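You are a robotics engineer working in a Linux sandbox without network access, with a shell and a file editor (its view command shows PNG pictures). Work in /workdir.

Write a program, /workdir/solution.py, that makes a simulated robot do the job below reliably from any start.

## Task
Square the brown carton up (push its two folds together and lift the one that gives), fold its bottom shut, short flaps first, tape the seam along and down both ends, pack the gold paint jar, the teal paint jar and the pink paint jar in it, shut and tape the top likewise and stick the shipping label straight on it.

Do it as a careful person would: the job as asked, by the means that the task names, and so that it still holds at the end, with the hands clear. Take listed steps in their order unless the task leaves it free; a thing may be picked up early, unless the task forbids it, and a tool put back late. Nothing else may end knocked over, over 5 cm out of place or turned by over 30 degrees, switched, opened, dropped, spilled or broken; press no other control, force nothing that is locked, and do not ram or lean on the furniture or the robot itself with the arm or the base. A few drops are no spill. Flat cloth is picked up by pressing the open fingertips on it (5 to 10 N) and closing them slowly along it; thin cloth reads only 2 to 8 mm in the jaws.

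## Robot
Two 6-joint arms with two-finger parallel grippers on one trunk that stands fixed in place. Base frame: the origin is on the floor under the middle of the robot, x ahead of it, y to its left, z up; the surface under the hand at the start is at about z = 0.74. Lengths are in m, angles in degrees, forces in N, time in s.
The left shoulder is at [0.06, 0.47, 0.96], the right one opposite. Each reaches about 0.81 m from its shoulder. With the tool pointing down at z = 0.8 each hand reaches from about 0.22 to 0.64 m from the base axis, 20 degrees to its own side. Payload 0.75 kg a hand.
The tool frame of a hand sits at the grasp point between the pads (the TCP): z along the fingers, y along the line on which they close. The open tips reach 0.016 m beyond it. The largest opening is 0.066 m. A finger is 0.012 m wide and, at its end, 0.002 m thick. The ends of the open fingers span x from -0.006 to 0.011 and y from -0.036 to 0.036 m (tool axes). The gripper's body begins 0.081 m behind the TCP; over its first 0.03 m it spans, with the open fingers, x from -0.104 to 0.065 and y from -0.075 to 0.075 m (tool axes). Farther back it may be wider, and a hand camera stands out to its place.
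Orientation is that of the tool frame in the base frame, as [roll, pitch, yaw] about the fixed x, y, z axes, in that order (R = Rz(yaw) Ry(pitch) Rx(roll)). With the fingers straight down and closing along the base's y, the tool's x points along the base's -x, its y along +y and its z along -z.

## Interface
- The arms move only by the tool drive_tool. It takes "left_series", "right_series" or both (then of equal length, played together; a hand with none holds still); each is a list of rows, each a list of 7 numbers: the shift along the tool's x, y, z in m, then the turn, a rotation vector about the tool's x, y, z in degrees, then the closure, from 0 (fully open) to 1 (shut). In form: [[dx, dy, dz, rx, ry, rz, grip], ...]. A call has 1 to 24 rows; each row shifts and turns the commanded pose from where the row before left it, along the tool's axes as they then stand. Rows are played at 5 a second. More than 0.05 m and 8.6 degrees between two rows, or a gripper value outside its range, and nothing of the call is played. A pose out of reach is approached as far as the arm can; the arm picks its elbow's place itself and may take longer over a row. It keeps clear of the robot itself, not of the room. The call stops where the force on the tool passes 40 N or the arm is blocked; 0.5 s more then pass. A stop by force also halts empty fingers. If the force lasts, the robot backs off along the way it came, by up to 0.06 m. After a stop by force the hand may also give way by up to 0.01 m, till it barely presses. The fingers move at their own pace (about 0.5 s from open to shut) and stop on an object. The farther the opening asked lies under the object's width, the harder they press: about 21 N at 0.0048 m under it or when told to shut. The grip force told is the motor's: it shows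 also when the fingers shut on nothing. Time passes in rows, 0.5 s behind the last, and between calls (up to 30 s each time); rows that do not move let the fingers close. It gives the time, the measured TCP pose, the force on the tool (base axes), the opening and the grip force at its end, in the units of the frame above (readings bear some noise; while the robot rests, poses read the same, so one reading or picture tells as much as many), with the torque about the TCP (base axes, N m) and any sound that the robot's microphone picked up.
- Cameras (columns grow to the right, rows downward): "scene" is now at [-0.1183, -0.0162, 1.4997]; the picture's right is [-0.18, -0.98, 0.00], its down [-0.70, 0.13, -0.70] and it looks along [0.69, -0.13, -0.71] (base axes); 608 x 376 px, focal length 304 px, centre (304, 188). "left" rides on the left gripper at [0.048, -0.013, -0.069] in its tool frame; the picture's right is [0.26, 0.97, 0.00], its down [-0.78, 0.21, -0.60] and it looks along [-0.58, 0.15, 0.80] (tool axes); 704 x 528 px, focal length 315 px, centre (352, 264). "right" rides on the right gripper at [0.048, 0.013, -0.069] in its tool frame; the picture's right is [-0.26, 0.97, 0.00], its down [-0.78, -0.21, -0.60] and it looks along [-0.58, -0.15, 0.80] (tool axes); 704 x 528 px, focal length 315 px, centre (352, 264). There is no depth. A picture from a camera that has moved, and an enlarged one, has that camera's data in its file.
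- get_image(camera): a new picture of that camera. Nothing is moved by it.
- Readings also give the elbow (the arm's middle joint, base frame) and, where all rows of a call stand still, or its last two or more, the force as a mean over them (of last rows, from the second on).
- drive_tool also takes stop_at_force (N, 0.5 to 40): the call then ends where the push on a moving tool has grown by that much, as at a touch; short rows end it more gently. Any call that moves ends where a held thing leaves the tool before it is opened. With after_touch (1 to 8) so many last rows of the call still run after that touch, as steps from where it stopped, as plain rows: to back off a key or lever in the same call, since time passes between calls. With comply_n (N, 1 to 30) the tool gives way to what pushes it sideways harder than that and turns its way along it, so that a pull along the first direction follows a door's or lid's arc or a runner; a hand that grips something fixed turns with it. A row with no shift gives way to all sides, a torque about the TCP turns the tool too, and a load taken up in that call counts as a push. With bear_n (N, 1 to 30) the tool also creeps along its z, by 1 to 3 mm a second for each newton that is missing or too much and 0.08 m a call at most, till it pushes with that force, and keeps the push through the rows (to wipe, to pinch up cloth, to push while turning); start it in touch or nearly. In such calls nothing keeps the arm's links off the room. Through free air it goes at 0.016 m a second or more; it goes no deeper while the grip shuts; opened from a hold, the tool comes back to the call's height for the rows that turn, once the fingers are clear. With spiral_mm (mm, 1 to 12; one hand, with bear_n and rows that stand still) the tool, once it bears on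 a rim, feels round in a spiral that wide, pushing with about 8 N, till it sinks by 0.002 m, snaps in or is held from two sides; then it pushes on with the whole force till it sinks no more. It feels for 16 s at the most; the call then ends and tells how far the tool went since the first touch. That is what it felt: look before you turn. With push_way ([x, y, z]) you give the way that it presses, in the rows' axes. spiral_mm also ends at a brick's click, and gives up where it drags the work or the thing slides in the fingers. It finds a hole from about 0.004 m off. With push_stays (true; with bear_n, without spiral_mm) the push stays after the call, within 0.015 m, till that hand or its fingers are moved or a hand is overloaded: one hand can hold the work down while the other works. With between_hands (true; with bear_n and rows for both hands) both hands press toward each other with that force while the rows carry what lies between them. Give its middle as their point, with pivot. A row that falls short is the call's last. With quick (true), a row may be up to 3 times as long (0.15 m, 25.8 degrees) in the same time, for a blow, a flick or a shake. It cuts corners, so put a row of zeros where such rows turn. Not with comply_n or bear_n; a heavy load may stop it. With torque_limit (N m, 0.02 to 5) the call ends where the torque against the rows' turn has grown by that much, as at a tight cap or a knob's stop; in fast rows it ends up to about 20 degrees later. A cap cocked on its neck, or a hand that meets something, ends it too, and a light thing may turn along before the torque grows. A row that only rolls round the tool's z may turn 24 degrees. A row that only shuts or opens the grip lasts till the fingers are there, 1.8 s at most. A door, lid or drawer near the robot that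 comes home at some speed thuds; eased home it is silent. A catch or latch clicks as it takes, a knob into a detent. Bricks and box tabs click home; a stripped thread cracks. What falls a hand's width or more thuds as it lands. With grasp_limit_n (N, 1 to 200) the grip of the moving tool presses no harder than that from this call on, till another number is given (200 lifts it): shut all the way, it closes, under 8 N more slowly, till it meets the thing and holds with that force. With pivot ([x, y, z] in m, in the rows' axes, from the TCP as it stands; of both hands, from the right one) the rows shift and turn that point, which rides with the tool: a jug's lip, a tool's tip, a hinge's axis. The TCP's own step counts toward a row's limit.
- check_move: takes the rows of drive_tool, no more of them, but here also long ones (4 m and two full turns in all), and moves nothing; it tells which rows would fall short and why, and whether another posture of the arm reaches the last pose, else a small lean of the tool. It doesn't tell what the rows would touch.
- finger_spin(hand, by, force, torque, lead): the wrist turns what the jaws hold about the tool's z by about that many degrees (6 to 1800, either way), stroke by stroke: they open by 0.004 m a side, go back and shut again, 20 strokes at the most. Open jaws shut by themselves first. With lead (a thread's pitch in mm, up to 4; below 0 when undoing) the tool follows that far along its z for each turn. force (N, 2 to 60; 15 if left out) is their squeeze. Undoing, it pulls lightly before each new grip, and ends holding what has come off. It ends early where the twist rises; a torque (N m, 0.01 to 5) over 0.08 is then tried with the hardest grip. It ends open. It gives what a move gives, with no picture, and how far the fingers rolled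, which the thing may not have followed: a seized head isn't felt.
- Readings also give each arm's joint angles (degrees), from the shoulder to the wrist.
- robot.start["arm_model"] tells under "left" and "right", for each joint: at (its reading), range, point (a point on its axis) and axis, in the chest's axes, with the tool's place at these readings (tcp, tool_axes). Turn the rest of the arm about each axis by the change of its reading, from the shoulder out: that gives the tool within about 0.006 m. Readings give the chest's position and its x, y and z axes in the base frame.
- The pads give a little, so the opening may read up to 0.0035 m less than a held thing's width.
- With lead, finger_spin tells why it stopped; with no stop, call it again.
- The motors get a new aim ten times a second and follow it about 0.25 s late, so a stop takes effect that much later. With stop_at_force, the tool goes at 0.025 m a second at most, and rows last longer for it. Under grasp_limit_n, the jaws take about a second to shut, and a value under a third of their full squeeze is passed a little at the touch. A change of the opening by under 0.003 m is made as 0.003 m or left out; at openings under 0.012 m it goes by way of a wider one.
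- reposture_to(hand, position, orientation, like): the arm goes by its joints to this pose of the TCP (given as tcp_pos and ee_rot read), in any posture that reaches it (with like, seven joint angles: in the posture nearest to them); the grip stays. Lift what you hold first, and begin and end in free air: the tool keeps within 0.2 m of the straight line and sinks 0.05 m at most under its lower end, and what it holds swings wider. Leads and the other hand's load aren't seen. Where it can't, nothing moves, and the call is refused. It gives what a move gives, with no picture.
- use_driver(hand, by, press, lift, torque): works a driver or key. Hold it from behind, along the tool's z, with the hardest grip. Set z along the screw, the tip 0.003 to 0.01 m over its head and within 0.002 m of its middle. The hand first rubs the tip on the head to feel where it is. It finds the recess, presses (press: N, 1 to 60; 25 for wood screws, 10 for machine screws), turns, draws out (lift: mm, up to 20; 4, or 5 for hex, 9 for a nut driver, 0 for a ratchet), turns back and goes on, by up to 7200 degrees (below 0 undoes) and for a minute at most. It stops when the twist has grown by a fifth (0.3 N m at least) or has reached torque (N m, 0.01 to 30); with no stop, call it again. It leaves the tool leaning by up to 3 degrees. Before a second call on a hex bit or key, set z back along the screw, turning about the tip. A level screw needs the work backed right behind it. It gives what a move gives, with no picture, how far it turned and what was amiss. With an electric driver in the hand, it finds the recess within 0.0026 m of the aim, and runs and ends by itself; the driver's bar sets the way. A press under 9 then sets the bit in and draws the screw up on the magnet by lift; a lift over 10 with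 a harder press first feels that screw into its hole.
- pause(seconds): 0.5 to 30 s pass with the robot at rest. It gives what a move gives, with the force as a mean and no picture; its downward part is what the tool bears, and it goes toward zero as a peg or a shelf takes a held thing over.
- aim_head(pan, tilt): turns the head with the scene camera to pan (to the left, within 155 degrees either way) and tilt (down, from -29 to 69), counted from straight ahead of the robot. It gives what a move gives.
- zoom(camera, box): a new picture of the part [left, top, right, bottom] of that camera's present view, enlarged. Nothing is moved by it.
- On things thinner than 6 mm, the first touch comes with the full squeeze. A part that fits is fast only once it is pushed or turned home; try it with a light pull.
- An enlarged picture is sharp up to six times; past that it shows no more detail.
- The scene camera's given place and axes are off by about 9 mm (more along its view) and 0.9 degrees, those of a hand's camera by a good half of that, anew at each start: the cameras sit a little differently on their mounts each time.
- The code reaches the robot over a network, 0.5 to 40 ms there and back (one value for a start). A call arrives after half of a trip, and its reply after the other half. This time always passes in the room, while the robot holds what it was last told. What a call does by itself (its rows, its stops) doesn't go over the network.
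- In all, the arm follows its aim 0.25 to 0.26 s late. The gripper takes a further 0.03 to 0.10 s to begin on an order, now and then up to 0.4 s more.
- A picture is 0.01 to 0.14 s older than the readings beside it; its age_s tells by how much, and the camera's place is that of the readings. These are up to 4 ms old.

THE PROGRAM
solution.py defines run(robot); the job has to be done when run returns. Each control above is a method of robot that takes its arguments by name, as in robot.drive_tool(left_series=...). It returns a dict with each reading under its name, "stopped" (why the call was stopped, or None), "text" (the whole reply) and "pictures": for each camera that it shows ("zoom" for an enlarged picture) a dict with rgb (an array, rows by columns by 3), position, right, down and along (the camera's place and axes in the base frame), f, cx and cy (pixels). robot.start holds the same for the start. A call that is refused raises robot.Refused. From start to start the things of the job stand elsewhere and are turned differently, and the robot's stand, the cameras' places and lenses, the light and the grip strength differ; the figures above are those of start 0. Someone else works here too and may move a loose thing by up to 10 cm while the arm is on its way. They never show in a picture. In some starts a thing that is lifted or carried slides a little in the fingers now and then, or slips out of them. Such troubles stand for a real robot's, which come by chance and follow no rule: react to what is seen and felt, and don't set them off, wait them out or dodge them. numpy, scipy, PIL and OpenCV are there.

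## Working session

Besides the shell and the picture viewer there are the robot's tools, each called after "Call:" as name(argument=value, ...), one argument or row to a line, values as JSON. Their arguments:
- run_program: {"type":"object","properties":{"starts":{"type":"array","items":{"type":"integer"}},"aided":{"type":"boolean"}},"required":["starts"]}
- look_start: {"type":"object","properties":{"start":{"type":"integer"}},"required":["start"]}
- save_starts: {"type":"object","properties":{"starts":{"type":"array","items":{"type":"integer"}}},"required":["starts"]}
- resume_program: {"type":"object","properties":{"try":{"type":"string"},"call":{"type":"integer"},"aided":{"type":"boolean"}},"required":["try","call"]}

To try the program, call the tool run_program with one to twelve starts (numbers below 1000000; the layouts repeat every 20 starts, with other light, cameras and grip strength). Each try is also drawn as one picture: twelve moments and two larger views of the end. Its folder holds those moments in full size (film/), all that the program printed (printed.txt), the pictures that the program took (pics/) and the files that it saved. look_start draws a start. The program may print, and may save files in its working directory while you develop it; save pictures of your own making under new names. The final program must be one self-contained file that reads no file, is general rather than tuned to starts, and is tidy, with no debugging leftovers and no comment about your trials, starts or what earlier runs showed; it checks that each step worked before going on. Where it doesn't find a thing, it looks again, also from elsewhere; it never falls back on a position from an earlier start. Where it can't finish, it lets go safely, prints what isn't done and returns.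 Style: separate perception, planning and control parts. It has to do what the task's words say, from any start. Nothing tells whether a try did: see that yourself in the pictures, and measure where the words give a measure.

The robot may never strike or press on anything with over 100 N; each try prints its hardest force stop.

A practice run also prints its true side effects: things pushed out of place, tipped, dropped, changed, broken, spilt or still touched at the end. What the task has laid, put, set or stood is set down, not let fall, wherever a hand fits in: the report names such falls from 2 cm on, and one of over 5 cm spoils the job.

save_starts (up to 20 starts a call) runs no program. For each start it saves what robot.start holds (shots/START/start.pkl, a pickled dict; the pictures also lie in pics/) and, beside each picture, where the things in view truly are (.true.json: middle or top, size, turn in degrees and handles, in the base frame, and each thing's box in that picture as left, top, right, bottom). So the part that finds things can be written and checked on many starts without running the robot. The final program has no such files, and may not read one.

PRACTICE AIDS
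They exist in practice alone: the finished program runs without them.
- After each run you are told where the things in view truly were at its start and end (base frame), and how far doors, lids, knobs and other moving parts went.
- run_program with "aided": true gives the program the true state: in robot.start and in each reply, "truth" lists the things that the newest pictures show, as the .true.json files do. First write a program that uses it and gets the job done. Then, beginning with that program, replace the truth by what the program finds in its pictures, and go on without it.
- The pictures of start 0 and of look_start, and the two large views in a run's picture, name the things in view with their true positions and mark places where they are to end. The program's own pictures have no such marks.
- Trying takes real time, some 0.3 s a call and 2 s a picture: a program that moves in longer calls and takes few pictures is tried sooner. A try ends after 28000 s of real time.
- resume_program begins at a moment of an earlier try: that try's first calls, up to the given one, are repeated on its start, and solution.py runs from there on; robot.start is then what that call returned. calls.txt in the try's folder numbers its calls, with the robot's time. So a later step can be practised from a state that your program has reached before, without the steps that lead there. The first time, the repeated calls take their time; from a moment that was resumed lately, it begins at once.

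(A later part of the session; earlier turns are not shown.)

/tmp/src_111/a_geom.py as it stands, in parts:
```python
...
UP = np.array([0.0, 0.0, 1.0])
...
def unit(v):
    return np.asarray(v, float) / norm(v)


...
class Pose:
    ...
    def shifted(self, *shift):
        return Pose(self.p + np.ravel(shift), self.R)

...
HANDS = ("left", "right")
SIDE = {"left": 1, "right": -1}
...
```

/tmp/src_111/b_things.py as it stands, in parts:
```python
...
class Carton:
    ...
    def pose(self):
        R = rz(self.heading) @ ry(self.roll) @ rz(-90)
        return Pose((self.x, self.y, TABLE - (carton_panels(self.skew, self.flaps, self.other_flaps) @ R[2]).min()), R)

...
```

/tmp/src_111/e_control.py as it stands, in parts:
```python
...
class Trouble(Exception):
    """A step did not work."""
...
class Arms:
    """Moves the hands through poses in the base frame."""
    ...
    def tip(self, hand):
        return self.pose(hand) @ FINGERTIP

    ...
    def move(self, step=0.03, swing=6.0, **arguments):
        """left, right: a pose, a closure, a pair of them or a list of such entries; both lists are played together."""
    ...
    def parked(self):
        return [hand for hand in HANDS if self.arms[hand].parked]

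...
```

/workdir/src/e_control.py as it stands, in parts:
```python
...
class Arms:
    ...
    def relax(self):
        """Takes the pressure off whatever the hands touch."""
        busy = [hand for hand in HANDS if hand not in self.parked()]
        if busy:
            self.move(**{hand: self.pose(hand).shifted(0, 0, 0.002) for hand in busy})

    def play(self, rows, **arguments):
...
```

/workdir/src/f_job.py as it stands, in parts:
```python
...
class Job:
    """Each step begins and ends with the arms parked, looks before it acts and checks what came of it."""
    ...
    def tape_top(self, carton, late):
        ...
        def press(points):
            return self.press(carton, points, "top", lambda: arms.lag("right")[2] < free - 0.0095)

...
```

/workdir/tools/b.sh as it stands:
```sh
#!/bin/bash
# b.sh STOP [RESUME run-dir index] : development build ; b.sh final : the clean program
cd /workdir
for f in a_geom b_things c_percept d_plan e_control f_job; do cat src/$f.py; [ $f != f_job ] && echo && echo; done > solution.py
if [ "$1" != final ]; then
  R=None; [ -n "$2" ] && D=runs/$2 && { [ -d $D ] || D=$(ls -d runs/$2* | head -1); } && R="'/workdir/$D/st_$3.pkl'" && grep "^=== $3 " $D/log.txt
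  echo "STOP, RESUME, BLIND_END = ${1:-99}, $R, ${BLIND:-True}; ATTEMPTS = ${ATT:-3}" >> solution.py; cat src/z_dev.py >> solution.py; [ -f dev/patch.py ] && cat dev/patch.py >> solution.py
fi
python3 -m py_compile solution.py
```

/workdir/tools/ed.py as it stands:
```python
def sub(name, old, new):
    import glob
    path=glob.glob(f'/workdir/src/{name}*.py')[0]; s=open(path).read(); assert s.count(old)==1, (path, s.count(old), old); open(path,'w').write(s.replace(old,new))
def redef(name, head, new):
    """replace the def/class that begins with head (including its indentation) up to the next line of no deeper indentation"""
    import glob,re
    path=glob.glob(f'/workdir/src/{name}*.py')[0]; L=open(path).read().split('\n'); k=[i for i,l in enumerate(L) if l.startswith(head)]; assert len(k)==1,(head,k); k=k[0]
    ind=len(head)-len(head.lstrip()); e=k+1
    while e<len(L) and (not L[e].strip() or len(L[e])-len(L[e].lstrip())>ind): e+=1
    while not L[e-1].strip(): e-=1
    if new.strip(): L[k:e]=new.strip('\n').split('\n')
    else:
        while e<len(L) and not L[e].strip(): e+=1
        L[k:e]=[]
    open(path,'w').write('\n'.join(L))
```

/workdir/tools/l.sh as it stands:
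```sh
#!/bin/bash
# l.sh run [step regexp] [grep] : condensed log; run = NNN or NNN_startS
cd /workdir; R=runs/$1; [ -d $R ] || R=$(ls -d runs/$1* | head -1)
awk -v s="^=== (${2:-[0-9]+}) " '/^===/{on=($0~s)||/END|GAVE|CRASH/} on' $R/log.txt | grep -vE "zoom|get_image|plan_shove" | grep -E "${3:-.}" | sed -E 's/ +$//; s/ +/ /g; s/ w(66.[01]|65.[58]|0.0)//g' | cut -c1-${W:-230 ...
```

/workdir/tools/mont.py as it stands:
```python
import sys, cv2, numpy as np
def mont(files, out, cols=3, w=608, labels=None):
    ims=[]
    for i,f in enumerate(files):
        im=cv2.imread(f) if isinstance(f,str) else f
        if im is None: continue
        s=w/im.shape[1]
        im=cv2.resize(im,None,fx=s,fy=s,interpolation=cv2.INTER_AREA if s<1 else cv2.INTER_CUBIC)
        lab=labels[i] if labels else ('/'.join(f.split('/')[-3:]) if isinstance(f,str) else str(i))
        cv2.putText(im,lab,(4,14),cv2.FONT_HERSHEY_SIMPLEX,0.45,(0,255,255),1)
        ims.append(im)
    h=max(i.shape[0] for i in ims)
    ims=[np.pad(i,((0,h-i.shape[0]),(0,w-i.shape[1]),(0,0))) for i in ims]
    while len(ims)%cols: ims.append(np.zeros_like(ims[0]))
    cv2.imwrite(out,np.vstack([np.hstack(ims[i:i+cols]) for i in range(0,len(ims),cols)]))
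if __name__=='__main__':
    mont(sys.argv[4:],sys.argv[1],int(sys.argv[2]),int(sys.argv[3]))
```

```bash
cd /workdir; grep -nE "SAYS|^===" runs/112_start66/log.txt | cut -c1-120; W=250 tools/l.sh 112_start66 "7" | head -70
```

```text
3:=== 0 look over the table (after call 0, t=0.0, real 0)
20:=== 1 move the gold jar aside (after call 19, t=5.9, real 29)
33:=== 2 move the teal jar aside (after call 31, t=51.3, real 65)
45:=== 3 move the pink jar aside (after call 42, t=75.9, real 96)
58:=== 4 open the carton (after call 54, t=102.0, real 129)
535:=== 5 stand the carton up (after call 141, t=231.9, real 339)
558:=== 6 square the carton (after call 163, t=275.2, real 410)
575:>> SAYS Trying to square the carton: the carton is not square.
592:=== 7 fold the bottom's short flaps (after call 197, t=347.2, real 530)
603:>> SAYS Trying to fold the bottom's short flaps: a hand met something.
622:>> SAYS Trying to fold the bottom's short flaps: a short flap was not pinched.
636:>> SAYS Trying to fold the bottom's short flaps: a short flap was not pinched.
653:=== 8 shut and tape the bottom (after call 264, t=506.9, real 770)
766:=== 9 tip the carton on its side (after call 368, t=699.5, real 1166)
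788:>> SAYS Trying to tip the carton on its side: a hand met something.
795:=== 10 stand the carton on its bottom (after call 396, t=767.5, real 1250)
823:=== 11 pack the gold jar (after call 425, t=834.0, real 1332)
844:=== 12 pack the teal jar (after call 445, t=872.4, real 1378)
865:=== 13 pack the pink jar (after call 465, t=912.2, real 1425)
886:=== 14 set the carton for taping (after call 485, t=947.7, real 1471)
901:=== 15 fold the top's short flaps (after call 501, t=981.8, real 1512)
917:=== 16 shut and tape the top (after call 519, t=1033.4, real 1574)
1034:>> SAYS Trying to shut and tape the top: the tape tore off.
1147:=== 17 stick the label on (after call 726, t=1415.4, real 2261)
1225:=== 18 leave the tape gun in its place (after call 805, t=1540.3, real 2435)
1226:=== 19 END (after call 805, t=1540.3, real 2435)
=== 7 fold the bottom's short flaps (after call 197, t=347.2, real 530)
>> saw carton [362 -88] h56.1 roll0 sk4.9 fl0 ERR [-1 -1 -1] h0.4 sk2.3
#200 fold_shorts:1902 |l p[322 736 1258] e[-1 -2 1] F[-1 -2 -2] w44.9 |r p[326 -620 1221] e[-1 -2 0] F[3 -3 3] w45.1
#201 fold_shorts:1902 |l p[413 81 1095] e[-1 -3 2] F[-8 10 -6] w44.9 |r p[501 -254 1092] e[-1 -1 0] F[-15 -4 -8] w45.1 || C[364 -87 864] hrt[56 0 0] sk3
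#202 fold_shorts:1902 |l p[259 -38 1037] e[-1 0 -1] F[0 -2 5] w44.9 |r p[463 -140 1044] e[-3 -3 6] F[8 5 4] w45.1
#203 fold_shorts:1903 |l p[259 -39 1018] e[-1 -1 0] F[1 -1 5] w44.9 |r p[464 -138 1026] e[-1 -1 8] F[12 7 4] w45.1
#204 fold_shorts:1904 |r p[465 -138 1017] e[-1 0 -1] F[4 2 6] w45.1
#207 fold_shorts:1906 |l p[305 -80 928] e[-2 -4 11] F[-2 3 -2] w44.4 |r p[432 -97 958] e[15 1 40] r[3 -4 -1] F[-4 -4 2] w47.3 || C[354 -81 864] hrt[63 0 0] sk-2 ftf=-3 lbf=96 rbf=50
#207 !! stopped in row 22 (right hand): the force on the tool passed its limit at 40 N (the readings are from after the stop); the commanded pose is now the measured one
>> SAYS Trying to fold the bottom's short flaps: a hand met something.
#208 let_go:2160 |l p[305 -82 933] e[0 -1 3] F[0 -1 -4] w44.7 |r p[433 -98 960] e[1 -1 0] F[1 0 -1] w45.5 || C[354 -82 864] hrt[63 0 0] sk-2 lbf=91 rbf=47
#209 let_go:2169 |l p[304 -82 935] e[-1 -2 4] F[0 0 -2] w52.6 |r p[434 -99 961] e[2 -2 1] F[2 0 1] w53.5 || C[351 -82 864] hrt[63 0 0] sk-2 lbf=92 rbf=35
#210 let_go:2171 |l p[296 -64 968] e[-2 -1 1] F[6 -16 0] w52.8 |r p[436 -115 991] e[0 0 -4] F[1 0 -5] w53.5 || C[350 -78 864] hrt[61 0 0] sk-2 lbf=53 rbf=24
#211 let_go:2172 |l p[457 619 1227] e[2 0 4] F[10 3 6] w52.8 |r p[426 -570 1209] e[-3 -1 -2] F[9 -5 8] w53.5 ||
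#212 let_go:2172 |l p[325 726 1254] e[1 -2 5] F[6 6 6] w52.8 |r p[348 -639 1240] e[-3 0 0] F[7 -6 8] w53.5
>> saw carton [338 -74] h58.4 roll0 sk9.4 fl0 ERR [-12 5 -1] h-2.8 sk11.8
#217 fold_shorts:1902 |l p[368 62 1087] e[0 1 3] F[-8 8 -5] w44.7 |r p[486 -219 1082] e[0 -3 -2] F[-14 -6 -7] w45.3 || C[350 -78 864] hrt[61 0 0] sk-2 lbf=50 rbf=24
#218 fold_shorts:1902 |l p[233 -26 1038] e[1 1 0] F[1 -1 6] w44.7 |r p[446 -121 1044] e[1 -1 5] F[5 1 6] w45.3
#219 fold_shorts:1903 |l p[233 -27 1018] e[1 0 0] F[0 -1 4] w44.7 |r p[445 -120 1020] e[1 -1 1] F[15 8 5] w45.3
#222 fold_shorts:1906 |l p[279 -68 920] e[0 0 2] F[-1 3 -3] w44.4 |r p[405 -80 938] e[7 -1 20] r[2 -2 0] F[10 6 5] w46.0 || C[306 -53 864] hrt[69 0 0] sk0 lbf=101 rbf=15
#223 fold_shorts:1906 |l p[270 -59 996] e[0 0 -1] F[2 -2 -5] w44.7 |r p[408 -89 997] e[0 -1 0] F[-1 0 -7] w43.8 || C[327 -46 864] hrt[61 0 0] sk4 lbf=56 rbf=19
#224 fold_shorts:1908 |l p[241 -34 976] e[1 0 -2] F[8 -18 4] |r p[435 -113 978] e[-2 0 0] F[0 1 5] || C[332 -48 864] hrt[60 0 0] sk4 lbf=56 rbf=18
#225 fold_shorts:1909 |l p[246 -29 901] e[11 1 3] F[7 -3 0] w31.9 |r p[438 -108 909] e[-3 9 11] r[0 -1 5] F[-8 -2 13] w28.2 || C[349 -58 864] hrt[56 0 0] sk3 lbf=130 rbf=30
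#226 fold_shorts:1912 |l p[246 -38 1012] e[1 0 -1] F[-8 17 -7] |r p[431 -109 1013] e[-1 0 0] F[-1 1 -7] || C[338 -53 864] hrt[55 0 0] sk3 lbf=74 rbf=24
#227 fold_shorts:1913 |l p[335 621 1197] e[1 -2 -3] F[8 4 7] |r p[337 -678 1212] e[2 2 1] F[8 -5 7] ||
#228 fold_shorts:1913 |l p[293 649 1201] e[0 -1 -3] F[8 5 7] |r p[294 -698 1218] e[-1 2 0] F[7 -5 9]
>> SAYS Trying to fold the bottom's short flaps: a short flap was not pinched.
>> saw carton [343 -55] h55.4 roll0 sk0.8 fl0 ERR [5 -2 -1] h0.8 sk-1.8
#233 fold_shorts:1902 |l p[450 182 1119] e[1 3 5] F[-4 5 0] w44.9 |r p[500 -290 1117] e[-2 -1 1] F[-13 -3 -7] w45.1 || C[338 -53 864] hrt[55 0 0] sk3 lbf=74 rbf=24
#234 fold_shorts:1902 |l p[242 -4 1038] e[0 2 0] F[1 0 5] w44.9 |r p[446 -107 1044] e[1 -2 6] F[11 7 6] w45.1
#235 fold_shorts:1903 |l p[242 -4 1017] e[0 1 -2] F[1 0 4] w44.9 |r p[447 -106 1018] e[1 0 0] F[19 12 4] w45.1
#238 fold_shorts:1906 |l p[296 -40 918] e[4 1 0] F[4 -3 -6] w44.0 |r p[395 -66 942] e[0 4 24] r[2 -2 0] F[3 4 7] w44.7 || C[311 -23 864] hrt[59 0 0] sk1 btf=4 lbf=90 rbf=70
#239 fold_shorts:1906 |l p[281 -33 997] e[0 1 0] F[0 -1 -5] w44.9 |r p[404 -78 996] e[-1 -1 -1] F[0 0 -6] w45.1 || C[308 -23 864] hrt[59 0 0] sk-1 lbf=74 rbf=36
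#240 fold_shorts:1908 |l p[250 -11 978] e[0 0 0] F[8 -16 2] |r p[437 -99 976] e[0 0 -2] F[2 3 6]
#241 fold_shorts:1909 |l p[245 -9 899] e[0 -1 1] F[7 -14 0] |r p[441 -100 902] e[0 3 4] F[-4 -3 1] || C[310 -19 864] hrt[58 0 1] sk1 lbf=119 rbf=36
#242 fold_shorts:1912 |l p[256 -15 1014] e[1 0 1] F[-4 7 -6] |r p[431 -96 1012] e[-1 1 -1] F[0 -1 -6] || C[314 4 864] hrt[66 0 0] sk-1 lbf=75 rbf=36
#243 fold_shorts:1913 |l p[314 637 1201] e[-2 -3 -2] F[7 6 8] |r p[316 -684 1210] e[0 0 -2] F[7 -5 9] ||
#244 fold_shorts:1913 |l p[291 649 1201] e[-3 -3 -4] F[6 6 7] |r p[294 -691 1216] e[0 2 1] F[6 -4 7]
>> SAYS Trying to fold the bottom's short flaps: a short flap was not pinched.
>> saw carton [318 2] h67.4 roll0 sk-2.6 fl0 ERR [5 -2 -1] h1.0 sk-2.0
#249 fold_shorts:1902 |l p[444 230 1116] e[1 3 -4] F[-5 4 -3] w44.9 |r p[474 -279 1122] e[-1 -2 -2] F[-14 -3 -8] w45.1 || C[314 4 864] hrt[66 0 0] sk-1 lbf=75 rbf=36
#250 fold_shorts:1902 |l p[211 30 1039] e[2 1 1] F[0 0 5] w44.9 |r p[409 -41 1026] e[-2 0 -2] F[-15 -15 -8] w45.1
#251 fold_shorts:1903 |l p[209 30 1019] e[0 1 0] F[0 -1 5] w44.9 |r p[415 -35 1012] e[-13 -9 -6] F[-8 -9 -2] w45.1
#252 fold_shorts:1904 |r p[415 -36 1011] e[-12 -10 -8] F[-17 -15 -6] w45.1
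#255 fold_shorts:1906 |l p[267 9 918] e[0 1 0] F[0 -2 -6] w44.7 |r p[368 -4 924] e[-2 0 6] F[0 4 -3] w44.4 || C[306 10 864] hrt[67 0 0] sk-2 lbf=106 rbf=116
#256 fold_shorts:1906 |l p[256 11 996] e[0 -1 -1] F[1 -1 -6] w44.9 |r p[382 -11 996] e[0 -1 -1] F[-16 -17 -6] w45.1 || C[307 8 864] hrt[67 0 0] sk-1 lbf=75 rbf=62
#257 fold_shorts:1908 |l p[218 25 976] e[-1 -1 -2] F[6 -13 1] |r p[416 -25 974] e[-1 -2 -4] F[-10 -10 -2]
#258 fold_shorts:1909 |l p[219 25 898] e[5 -2 0] F[-1 4 0] w25.7 |r p[418 -22 901] e[-5 3 3] F[-5 -5 -2] w26.0 || C[318 4 864] hrt[65 0 0] sk-2 lbf=142 rbf=141
#258 !! stopped in row 14 (left hand): the held thing left the tool; the commanded pose is now the measured one
#259 fold_shorts:1909 |l p[212 27 897] e[-2 -1 -1] F[5 -12 -1] w6.4 |r p[426 -26 898] e[3 -1 0] F[8 7 12] w7.0 || C[318 2 864] hrt[65 0 0] sk-4 lbf=172 rbf=172
#260 fold_shorts:1912 |l p[226 24 1010] e[1 0 -3] F[0 -1 -7] w65.6 |r p[412 -20 1007] e[-1 0 -6] F[-14 -17 -8] || C[319 3 864] hrt[65 0 0] sk-1 lbf=93 rbf=92
#261 fold_shorts:1913 |l p[334 666 1214] e[-3 0 -1] F[7 4 6] w65.6 |r p[316 -671 1205] e[2 0 -3] F[6 -5 7] ||
#262 fold_shorts:1913 |l p[312 682 1222] e[-1 -1 1] F[6 4 6] w65.6 |r p[290 -682 1206] e[-1 0 -4] F[7 -6 8]
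=== 19 END (after call 805, t=1540.3, real 2435)
```

```bash
cd /workdir; ls runs/112_start66/pics | grep png | awk -F_ '$1>=199 && $1<=260' | tr '\n' ' '; grep -cE "fold the.*short flaps: " runs/10[3-9]*/log.txt runs/11[0-2]*/log.txt | grep -v ":0"; ls -d runs/10[3-9]_* runs/11[0-2]_* | wc -l
```

```text
199_zoom.png 210_zoom.png 212_zoom.png 217_zoom.png 229_zoom.png 231_zoom.png 239_zoom.png 249_zoom.png 255_zoom.png runs/104_start54/log.txt:2
runs/112_start66/log.txt:3
76
```

```bash
cd /workdir; sed -n 196,226p runs/112_start66/calls.txt | tr '\n' ';'; grep -n "zoom" runs/112_start66/log.txt | awk -F'#' '{print $2}' | awk '$1>=197 && $1<=260' | tr '\n' ';'; ls runs/112_start66/pics | grep png | wc -l; W=250 tools/l.sh 104_start54 "7|15" | grep -E "SAYS|saw|!!|:19(0[6-9])" | head -24
```

```text
196 348.3 s aim_head;197 348.3 s zoom;198 349.4 s aim_head;199 349.5 s zoom;200 355.0 s drive_tool;201 360.3 s drive_tool;202 362.1 s drive_tool;203 363.2 s drive_tool;204 364.0 s drive_tool;205 365.0 s aim_head;206 365.0 s zoom;207 370.0 s drive_tool;208 370.7 s drive_tool;209 371.8 s drive_tool;210 373.6 s drive_tool;211 378.9 s drive_tool;212 380.6 s drive_tool;213 381.4 s reposture_to;214 382.1 s reposture_to;215 383.1 s aim_head;216 383.1 s zoom;217 388.6 s drive_tool;218 390.2 s drive_tool;219 391.3 s drive_tool;220 392.4 s aim_head;221 392.4 s zoom;222 398.3 s drive_tool;223 401.4 s drive_tool;224 403.8 s drive_tool;225 413.1 s drive_tool;226 417.8 s drive_tool;197 find:1597 zoom scene;199 find:1597 zoom scene;206 glimpse_carton:1613 zoom scene;216 find:1597 zoom scene;221 glimpse_carton:1613 zoom scene;232 find:1597 zoom scene;237 glimpse_carton:1613 zoom scene;248 find:1597 zoom scene;254 glimpse_carton:1613 zoom scene;110
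>> saw carton [355 -90] h55.0 roll0 sk2.6 fl0 ERR [-3 0 -1] h0.3 sk2.0
>> SAYS Trying to fold the bottom's short flaps: a short flap was not pinched.
>> saw carton [353 -92] h55.0 roll0 sk3.8 fl0 ERR [-5 0 -1] h0.8 sk1.3
>> saw carton [350 -108] h50.8 roll0 sk0.0 fl0 ERR [-4 -1 1] h0.8 sk0.8
>> SAYS Trying to fold the top's short flaps: a short flap was not pinched.
>> saw carton [348 -110] h51.5 roll0 sk0.0 fl0 ERR [-4 0 1] h0.3 sk0.8
```

```bash
cd /workdir; ls runs/112_start66/pics | grep png | tr '\n' ' ' | cut -c1-900; echo; W=250 tools/l.sh 104_start54 "7" | sed -n 2,22p; ls runs/112_start66/film
```

```text
000_left.png 000_right.png 000_scene.png 006_scene.png 008_scene.png 010_scene.png 012_scene.png 014_scene.png 016_scene.png 018_zoom.png 020_zoom.png 022_zoom.png 027_left.png 039_zoom.png 043_left.png 053_zoom.png 058_left.png 069_zoom.png 071_zoom.png 076_zoom.png 110_zoom.png 117_zoom.png 166_zoom.png 168_zoom.png 175_zoom.png 191_zoom.png 193_zoom.png 199_zoom.png 210_zoom.png 212_zoom.png 217_zoom.png 229_zoom.png 231_zoom.png 239_zoom.png 249_zoom.png 255_zoom.png 267_zoom.png 273_zoom.png 285_zoom.png 291_zoom.png 304_zoom.png 310_zoom.png 318_zoom.png 320_zoom.png 326_zoom.png 335_zoom.png 339_zoom.png 354_zoom.png 383_zoom.png 408_zoom.png 410_zoom.png 412_zoom.png 414_zoom.png 421_zoom.png 442_zoom.png 444_zoom.png 449_zoom.png 454_zoom.png 461_zoom.png 472_zoom.png 474_zoom.png 476_zoom.png 479_left.png 485_zoom.png 490_left.png 495_zoom.png 497_zoom.png 501_left.png 506_zoom

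>> saw carton [355 -90] h55.0 roll0 sk2.6 fl0 ERR [-3 0 -1] h0.3 sk2.0
#195 fold_shorts:1827 |l p[323 740 1259] e[1 -1 -1] F[2 1 1] w44.8 |r p[329 -618 1221] e[1 -1 -1] F[1 -2 1] w44.8
#196 fold_shorts:1827 |l p[386 56 1083] e[3 2 0] F[-7 10 -7] w44.8 |r p[490 -230 1083] e[0 1 1] F[-14 -5 -8] w44.8 || C[358 -89 864] hrt[55 0 0] sk1
#197 fold_shorts:1827 |l p[256 -38 1037] e[2 0 -2] F[1 -3 5] w44.8 |r p[457 -140 1039] e[0 1 1] F[9 5 4] w44.8
#198 fold_shorts:1828 |l p[255 -39 1019] e[1 -1 0] F[1 -1 4] w44.8 |r p[456 -140 1019] e[-1 1 0] F[16 10 5] w44.8
#201 fold_shorts:1831 |l p[304 -78 920] e[1 -2 3] F[0 2 -3] w44.1 |r p[408 -101 922] e[0 2 5] F[-2 0 -4] w44.4 || C[355 -86 864] hrt[56 0 0] sk2 lbf=99 rbf=110
#202 fold_shorts:1831 |l p[291 -68 1000] e[-1 0 2] F[0 2 -6] w44.8 |r p[419 -111 997] e[1 0 0] F[-1 1 -6] w44.8 || C[356 -87 864] hrt[56 0 0] sk2 lbf=50 rbf=58
#203 fold_shorts:1833 |l p[261 -46 980] e[-1 -1 2] F[10 -20 4] |r p[449 -134 977] e[0 1 -1] F[1 2 5]
#204 fold_shorts:1834 |l p[255 -44 905] e[-2 -3 7] F[7 -15 2] w3.8 |r p[455 -138 899] e[1 0 1] F[-11 -9 1] w6.3 || C[357 -91 864] hrt[54 0 0] sk0 lbf=172 rbf=172
#205 fold_shorts:1837 |l p[268 -49 1012] e[1 -1 -1] F[-10 19 -8] |r p[445 -130 1015] e[0 1 2] F[0 -1 -6] || C[359 -92 864] hrt[54 0 0] sk2 lbf=92 rbf=91
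#206 fold_shorts:1838 |l p[354 608 1199] e[0 -2 2] F[7 4 8] |r p[355 -663 1206] e[-1 3 -1] F[7 -5 8] ||
#207 fold_shorts:1838 |l p[294 648 1207] e[1 -3 2] F[5 6 8] |r p[298 -696 1219] e[-1 1 0] F[6 -5 8]
>> SAYS Trying to fold the bottom's short flaps: a short flap was not pinched.
>> saw carton [353 -92] h55.0 roll0 sk3.8 fl0 ERR [-5 0 -1] h0.8 sk1.3
#212 fold_shorts:1827 |l p[475 178 1122] e[1 2 1] F[-10 7 -7] w45.1 |r p[498 -324 1117] e[-1 -1 0] F[-13 -3 -7] w44.4 || C[358 -93 864] hrt[54 0 0] sk2 lbf=92 rbf=91
#213 fold_shorts:1827 |l p[254 -40 1040] e[2 1 1] F[2 -2 5] w45.1 |r p[456 -144 1042] e[0 0 4] F[6 2 5] w44.4 || C[359 -92 864] hrt[54 0 0] sk2 lbf=92 rbf=91
#214 fold_shorts:1828 |l p[253 -41 1018] e[1 1 0] F[2 -2 4] w45.1 |r p[456 -144 1019] e[0 0 1] F[15 8 4] w44.4
#217 fold_shorts:1831 |l p[300 -80 917] e[0 -1 0] F[-1 5 -5] w44.8 |r p[408 -105 917] e[1 0 0] F[0 0 -5] w44.4 || C[359 -92 864] hrt[54 0 0] sk2 lbf=106 rbf=113
#218 fold_shorts:1831 |l p[289 -73 999] e[0 -1 2] F[0 1 -7] w45.1 |r p[417 -114 998] e[0 0 1] F[-1 0 -6] w44.4 || C[359 -92 864] hrt[54 0 0] sk2 lbf=92 rbf=91
#219 fold_shorts:1833 |l p[260 -48 980] e[1 -1 2] F[9 -20 4] |r p[446 -137 978] e[-1 1 0] F[1 2 5]
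#220 fold_shorts:1834 |l p[253 -46 900] e[-2 -3 2] F[7 -16 0] w4.6 |r p[453 -142 899] e[1 -1 1] F[-10 -9 -1] w6.3 || C[355 -93 864] hrt[53 0 0] sk0 lbf=172 rbf=172
00_0s.png
01_31s.png
02_83s.png
03_131s.png
04_212s.png
05_346s.png
06_545s.png
07_729s.png
08_901s.png
09_1062s.png
10_1309s.png
11_1541s.png
```

```bash
cd /workdir; python3 tools/mont.py /tmp/m.png 2 640 runs/112_start66/pics/217_zoom.png runs/112_start66/pics/231_zoom.png runs/112_start66/pics/239_zoom.png runs/112_start66/pics/255_zoom.png
```

```text
(no output)
```

View /tmp/m.png

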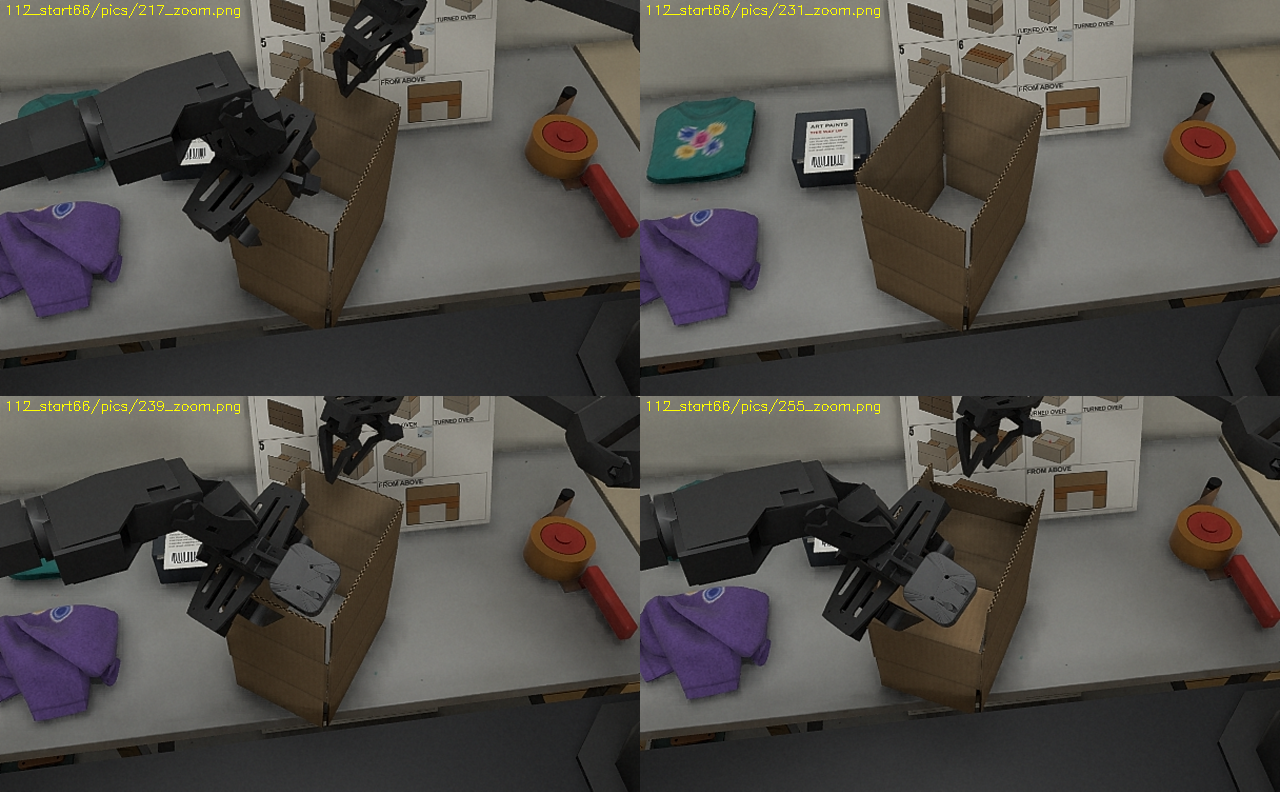

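```bash
cd /workdir; python3 - <<'E'
exec(open('tools/ed.py').read())
sub('f_','''free - 0.0095)''','''free - 0.0135)''')
sub('e_','''        """Takes the pressure off whatever the hands touch."""
        busy = [hand for hand in HANDS if hand not in self.parked()]
        if busy:
            self.move(**{hand: self.pose(hand).shifted(0, 0, 0.002) for hand in busy})
''','''        """Takes the pressure off whatever the hands touch; two shut hands part, as they may clamp it between them."""
        busy = [hand for hand in HANDS if hand not in self.parked()]
        clamping = len(busy) == 2 and max(map(self.opening, HANDS)) < 0.001
        apart = 0.02 * clamping * unit((self.tip("left") - self.tip("right")) * (1, 1, 0))
        if busy:
            self.move(**{hand: self.pose(hand).shifted(SIDE[hand] * apart + 0.002 * UP) for hand in busy}, step=0.008)
''')
E
cat > dev/patch.py <<'E'
_cf = Job.clamp_folds; _N = [0]
def _cf2(job, floor, stances, later):
    _N[0] += 1
    return _cf(job, floor, stances, floor if _N[0] == 1 else later)
Job.clamp_folds = _cf2
E
grep -n "def shifted" -A4 src/a_geom.py; ATT=4 BLIND=False tools/b.sh 4 112_start135 4; grep -hE "clamp_folds|tip_over" runs/112_start1{00,12,17}/log.txt | grep -oE " w[0-9.]+" | sort | uniq -c | sort -k1nr | head
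```

```text
90:    def shifted(self, *shift):
91-        return Pose(self.p + np.ravel(shift), self.R)
92-
93-    def toward(self, other, share):
94-        return Pose(self.p + share * (other.p - self.p), self.R @ turn(share * turn_of(self.R.T @ other.R)))
=== 4 open the carton (after call 55, t=111.7, real 142)
    395  w0.0
```

Call:
resume_program(
  try="112_start135",
  call=55,
  aided=true,
)

```text
start 135: the program ran to its end; ended at 238 s after 87 calls; force stops 0; side effects: none; picture: runs/115_start135/film.png
truly, at the start (base frame, m): brown carton middle [0.376, -0.257, 0.742], turned -94.0 degrees; gold paint jar middle [0.358, -0.051, 0.772], turned -14.0 degrees; brown carton inside top [0.334, -0.255, 0.818], turned -94.0 degrees; teal paint jar middle [0.417, 0.106, 0.772], turned 7.0 degrees; pink paint jar middle [0.443, -0.056, 0.772], turned 131.0 degrees; shipping label middle [0.587, 0.065, 0.815], turned -83.0 degrees; purple t-shirt middle [0.399, 0.253, 0.761], its own corners (two of the hem, then the upper outer ends) [[0.356, 0.245, 0.745], [0.342, 0.272, 0.742], [0.385, 0.208, 0.741], [0.342, 0.327, 0.741]], the middle of its top edge [0.438, 0.242, 0.746], 27% lying open; brown carton left wall middle [0.378, -0.222, 0.748], turned to 2.0 degrees (shut 90.0, open 0.0); brown carton left bottom flap middle [0.296, -0.217, 0.748], turned to 0.0 degrees (shut 90.0, open 0.0); brown carton front bottom flap middle [0.29, -0.252, 0.742], turned to 0.0 degrees (shut 90.0, open 0.0); brown carton left top flap middle [0.46, -0.227, 0.748], turned to 0.0 degrees (shut 90.0, open 0.0); brown carton front top flap middle [0.462, -0.263, 0.742], turned to 0.0 degrees (shut 90.0, open 0.0); label feeder middle [0.613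, 0.068, 0.777], turned -83.0 degrees; brown carton back wall middle [0.367, -0.407, 0.751], turned to 178.0 degrees (shut 90.0, open 0.0); brown carton back bottom flap middle [0.28, -0.401, 0.751], turned to 0.0 degrees (shut 90.0, open 0.0); brown carton back top flap middle [0.453, -0.412, 0.751], turned to 0.0 degrees (shut 90.0, open 0.0)
truly, at the end (base frame, m): brown carton middle [0.415, -0.14, 0.742], turned -100.0 degrees; gold paint jar middle [0.372, 0.443, 0.772], turned 41.0 degrees; brown carton inside top [0.374, -0.132, 0.818], turned -100.0 degrees; teal paint jar middle [0.37, 0.543, 0.772], turned 65.0 degrees; pink paint jar middle [0.475, 0.446, 0.772], turned -179.0 degrees; shipping label middle [0.587, 0.065, 0.815], turned -83.0 degrees
truly, parts that move: brown carton left wall turns from 90 (shut) to 0 (open) degrees: 2 at the start, 2 to 94.7 on the way, 51.5 at the end; brown carton left bottom flap turns from 90 (shut) to 0 (open) degrees: 0 at the start, 0 to 0 on the way, 0 at the end; brown carton front bottom flap turns from 90 (shut) to 0 (open) degrees: 0 at the start, 0 to 0.1 on the way, 0.1 at the end; brown carton left top flap turns from 90 (shut) to 0 (open) degrees: 0 at the start, 0 to 0 on the way, 0 at the end; brown carton front top flap turns from 90 (shut) to 0 (open) degrees: 0 at the start, 0 to 0.6 on the way, 0.6 at the end; brown carton back wall turns from 90 (shut) to 0 (open) degrees: 178 at the start, 85.3 to 178 on the way, 128.5 at the end; brown carton back bottom flap turns from 90 (shut) to 0 (open) degrees: 0 at the start, 0 to 0 on the way, 0 at the end; brown carton back top flap turns from 90 (shut) to 0 (open) degrees: 0 at the start, 0 to 0 on the way, 0 at the end
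```

```bash
cd /workdir; tools/l.sh 115_start135 4 | grep -vE "clamp_folds|prise" | cut -c1-200 | head -50
```

```text
=== 4 open the carton (after call 55, t=111.7, real 0)
>> saw carton [370 -331] h-4.5 roll-90 sk88.0 fl0 ERR [-1 1 0] h-1.0 sk0.0
>> plan_opening C[390 -210]h-9 0.0 strain 0.00 (4s)
>> plan_sliding {'left': (np.float64(39.5), 1), 'right': (np.float64(22.0), 1)} -0.04 strain 0.04 (0s)
#86 slide_flat:1749 |l p[385 -14 752] e[3 1 0] F[8 -7 -5] |r p[323 -394 759] e[0 -5 -3] F[5 -7 -5] || C[403 -213 747] hrt[-9 -89 -1] sk88
#87 slide_flat:1750 |l p[386 8 789] e[0 0 -2] F[7 -8 -6] |r p[320 -414 801] e[0 -2 -1] F[-1 1 -8] || C[403 -212 746] hrt[-9 -90 0] sk88
#88 slide_flat:1751 |l p[481 548 1247] e[1 -1 2] F[8 2 4] |r p[364 -595 1188] e[0 1 0] F[-5 4 -7] ||
#89 slide_flat:1751 |l p[389 651 1283] e[1 0 -2] F[6 4 4] |r p[344 -649 1234] e[0 1 -1] F[-3 6 -9]
>> saw carton [403 -211] h-9.4 roll-90 sk88.0 fl0 ERR [0 1 0] h-0.6 sk0.0
#120 open_carton:1791 |l p[436 -19 752] e[3 1 1] F[12 -7 1] || C[404 -210 747] hrt[-9 -90 0] sk88
#131 open_carton:1802 |r p[396 -281 906] e[2 -2 1] F[-9 -5 2] || C[416 -148 820] hrt[-9 -89 1] sk12
#132 open_carton:1803 |l p[433 -21 801] e[1 2 -5] F[12 -8 -10] || C[414 -152 848] hrt[-9 -89 -14] sk-5
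#133 open_carton:1804 |l p[434 -18 755] e[1 -1 1] F[-11 10 4] |r p[395 -274 904] e[1 1 -1] F[9 4 -2] || C[414 -147 818] hrt[-10 -90 0] sk6
#134 open_carton:1804 |l p[434 -18 752] e[1 -1 1] F[-11 11 4] |r p[394 -279 904] e[0 -1 -1] F[10 3 -3] || C[413 -150 818] hrt[-10 -90 0] sk8
#135 open_carton:1806 |r p[378 -380 875] e[1 0 -1] F[7 2 -4] || C[407 -185 803] hrt[-10 -90 0] sk38
#136 open_carton:1807 |l p[437 3 770] e[0 -1 -1] F[11 -11 -6]
#137 open_carton:1808 |l p[466 551 1228] e[0 -1 -3] F[9 3 8] |r p[399 -582 1207] e[-1 -2 -1] F[2 0 -5] ||
#138 open_carton:1808 |l p[370 635 1257] e[2 -3 1] F[7 5 6] |r p[371 -628 1258] e[-1 1 -2] F[1 -1 -3]
>> saw carton [407 -184] h-10.9 roll-90 sk36.6 fl0 ERR [0 2 1] h-0.8 sk-1.9
=== 5 END (after call 142, t=237.3, real 136)
```

```bash
cd /workdir; cat > dev/patch.py <<'E'
_ps = plan_sliding
def plan_sliding(*a):
    st, al = _ps(*a); st['left'] = (st['left'][0], -1); return st, al
_move = Arms.move; _N = [0]
def _mv(self, *a, **k):
    _move(self, *a, **k)
    if k.get('swing') == 3 and not _N[0]:
        _N[0] = 1; raise Trouble('test')
Arms.move = _mv
E
ATT=4 BLIND=False tools/b.sh 4 112_start135 4
```

```text
=== 4 open the carton (after call 55, t=111.7, real 142)
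```

Call:
resume_program(
  try="112_start135",
  call=55,
  aided=true,
)

```text
start 135: the program ran to its end; ended at 242 s after 90 calls; force stops 0; side effects: none; picture: runs/116_start135/film.png
truly, at the start (base frame, m): brown carton middle [0.376, -0.257, 0.742], turned -94.0 degrees; gold paint jar middle [0.358, -0.051, 0.772], turned -14.0 degrees; brown carton inside top [0.334, -0.255, 0.818], turned -94.0 degrees; teal paint jar middle [0.417, 0.106, 0.772], turned 7.0 degrees; pink paint jar middle [0.443, -0.056, 0.772], turned 131.0 degrees; shipping label middle [0.587, 0.065, 0.815], turned -83.0 degrees; purple t-shirt middle [0.399, 0.253, 0.761], its own corners (two of the hem, then the upper outer ends) [[0.356, 0.245, 0.745], [0.342, 0.272, 0.742], [0.385, 0.208, 0.741], [0.342, 0.327, 0.741]], the middle of its top edge [0.438, 0.242, 0.746], 27% lying open; brown carton left wall middle [0.378, -0.222, 0.748], turned to 2.0 degrees (shut 90.0, open 0.0); brown carton left bottom flap middle [0.296, -0.217, 0.748], turned to 0.0 degrees (shut 90.0, open 0.0); brown carton front bottom flap middle [0.29, -0.252, 0.742], turned to 0.0 degrees (shut 90.0, open 0.0); brown carton left top flap middle [0.46, -0.227, 0.748], turned to 0.0 degrees (shut 90.0, open 0.0); brown carton front top flap middle [0.462, -0.263, 0.742], turned to 0.0 degrees (shut 90.0, open 0.0); label feeder middle [0.613, 0.068, 0.777], turned -83.0 degrees; brown carton back wall middle [0.367, -0.407, 0.751], turned to 178.0 degrees (shut 90.0, open 0.0); brown carton back bottom flap middle [0.28, -0.401, 0.751], turned to 0.0 degrees (shut 90.0, open 0.0); brown carton back top flap middle [0.453, -0.412, 0.751], turned to 0.0 degrees (shut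 90.0, open 0.0)
truly, at the end (base frame, m): brown carton middle [0.412, -0.136, 0.742], turned -99.0 degrees; gold paint jar middle [0.372, 0.443, 0.772], turned 41.0 degrees; teal paint jar middle [0.37, 0.543, 0.772], turned 65.0 degrees; pink paint jar middle [0.475, 0.446, 0.772], turned -179.0 degrees; shipping label middle [0.587, 0.065, 0.815], turned -83.0 degrees
truly, parts that move: brown carton left wall turns from 90 (shut) to 0 (open) degrees: 2 at the start, 2 to 94.8 on the way, 51.9 at the end; brown carton left bottom flap turns from 90 (shut) to 0 (open) degrees: 0 at the start, 0 to 0 on the way, 0 at the end; brown carton front bottom flap turns from 90 (shut) to 0 (open) degrees: 0 at the start, 0 to 0 on the way, 0 at the end; brown carton left top flap turns from 90 (shut) to 0 (open) degrees: 0 at the start, 0 to 0 on the way, 0 at the end; brown carton front top flap turns from 90 (shut) to 0 (open) degrees: 0 at the start, 0 to 0.7 on the way, 0.7 at the end; brown carton back wall turns from 90 (shut) to 0 (open) degrees: 178 at the start, 85.2 to 178 on the way, 128.1 at the end; brown carton back bottom flap turns from 90 (shut) to 0 (open) degrees: 0 at the start, 0 to 0 on the way, 0 at the end; brown carton back top flap turns from 90 (shut) to 0 (open) degrees: 0 at the start, 0 to 0 on the way, 0 at the end
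Trying to open the carton: test.
```

```bash
cd /workdir; tools/l.sh 116_start135 4 | grep -vE "clamp_folds|prise" | cut -c1-200 | head -16; tools/l.sh 116_start135 4 | tail -2
```

```text
=== 4 open the carton (after call 55, t=111.7, real 0)
>> saw carton [369 -330] h-5.2 roll-90 sk88.0 fl0 ERR [-2 2 0] h-1.8 sk0.0
>> plan_opening C[390 -210]h-9 0.0 strain 0.00 (4s)
>> plan_sliding {'left': (np.float64(39.5), -1), 'right': (np.float64(22.0), 1)} -0.04 strain 0.04 (0s)
#87 slide_flat:1749 |l p[384 -10 751] e[6 7 -3] F[10 -5 -6] |r p[322 -392 760] e[-1 -5 -2] F[-1 -8 -1] || C[398 -210 746] hrt[-9 -90 0] sk88
>> SAYS Trying to open the carton: test.
#88 let_go:2167 |l p[386 12 751] e[-2 2 -2] F[8 -8 -8] |r p[319 -411 760] e[0 0 -2] F[7 2 -9] || C[398 -209 746] hrt[-9 -90 0] sk88
#89 let_go:2176 |l p[386 12 754] e[-1 2 2] F[6 -8 -6] w8.0 |r p[318 -412 761] e[-1 -1 -1] F[8 -2 -6] w8.0
#90 let_go:2178 |l p[388 37 781] e[-3 2 -3] F[7 -6 -7] w8.0 |r p[315 -425 797] e[-1 0 -3] F[-1 1 -9] w8.0
#91 let_go:2179 |l p[464 570 1248] e[-1 1 -3] F[8 4 7] w8.0 |r p[356 -606 1192] e[-1 0 -1] F[-5 4 -8] w8.0 ||
#92 let_go:2179 |l p[388 650 1284] e[-1 0 -2] F[6 5 7] w8.0 |r p[340 -648 1232] e[-1 0 0] F[-5 6 -8] w8.0
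>> saw carton [399 -208] h-9.4 roll-90 sk88.0 fl0 ERR [1 1 0] h-0.3 sk0.0
>> plan_opening C[399 -208]h-9 -0.002 strain 0.00 (0s)
#123 open_carton:1791 |l p[430 -16 752] e[4 1 1] F[11 -5 3] || C[401 -208 747] hrt[-9 -90 0] sk88
#134 open_carton:1802 |r p[389 -276 907] e[2 -1 0] F[-8 -6 1] || C[415 -144 820] hrt[-11 -89 1] sk12
#135 open_carton:1803 |l p[426 -17 801] e[1 4 -5] F[8 -5 -8] || C[412 -149 848] hrt[-10 -88 -14] sk-5
>> saw carton [405 -181] h-10.1 roll-90 sk36.6 fl0 ERR [1 1 1] h-0.8 sk-1.5
=== 5 END (after call 145, t=240.4, real 208)
```

```bash
cd /workdir; : > dev/patch.py; ATT=4 BLIND=False tools/b.sh 99; rm -rf /tmp/src_117; cp -r src /tmp/src_117
```

```text
(no output)
```

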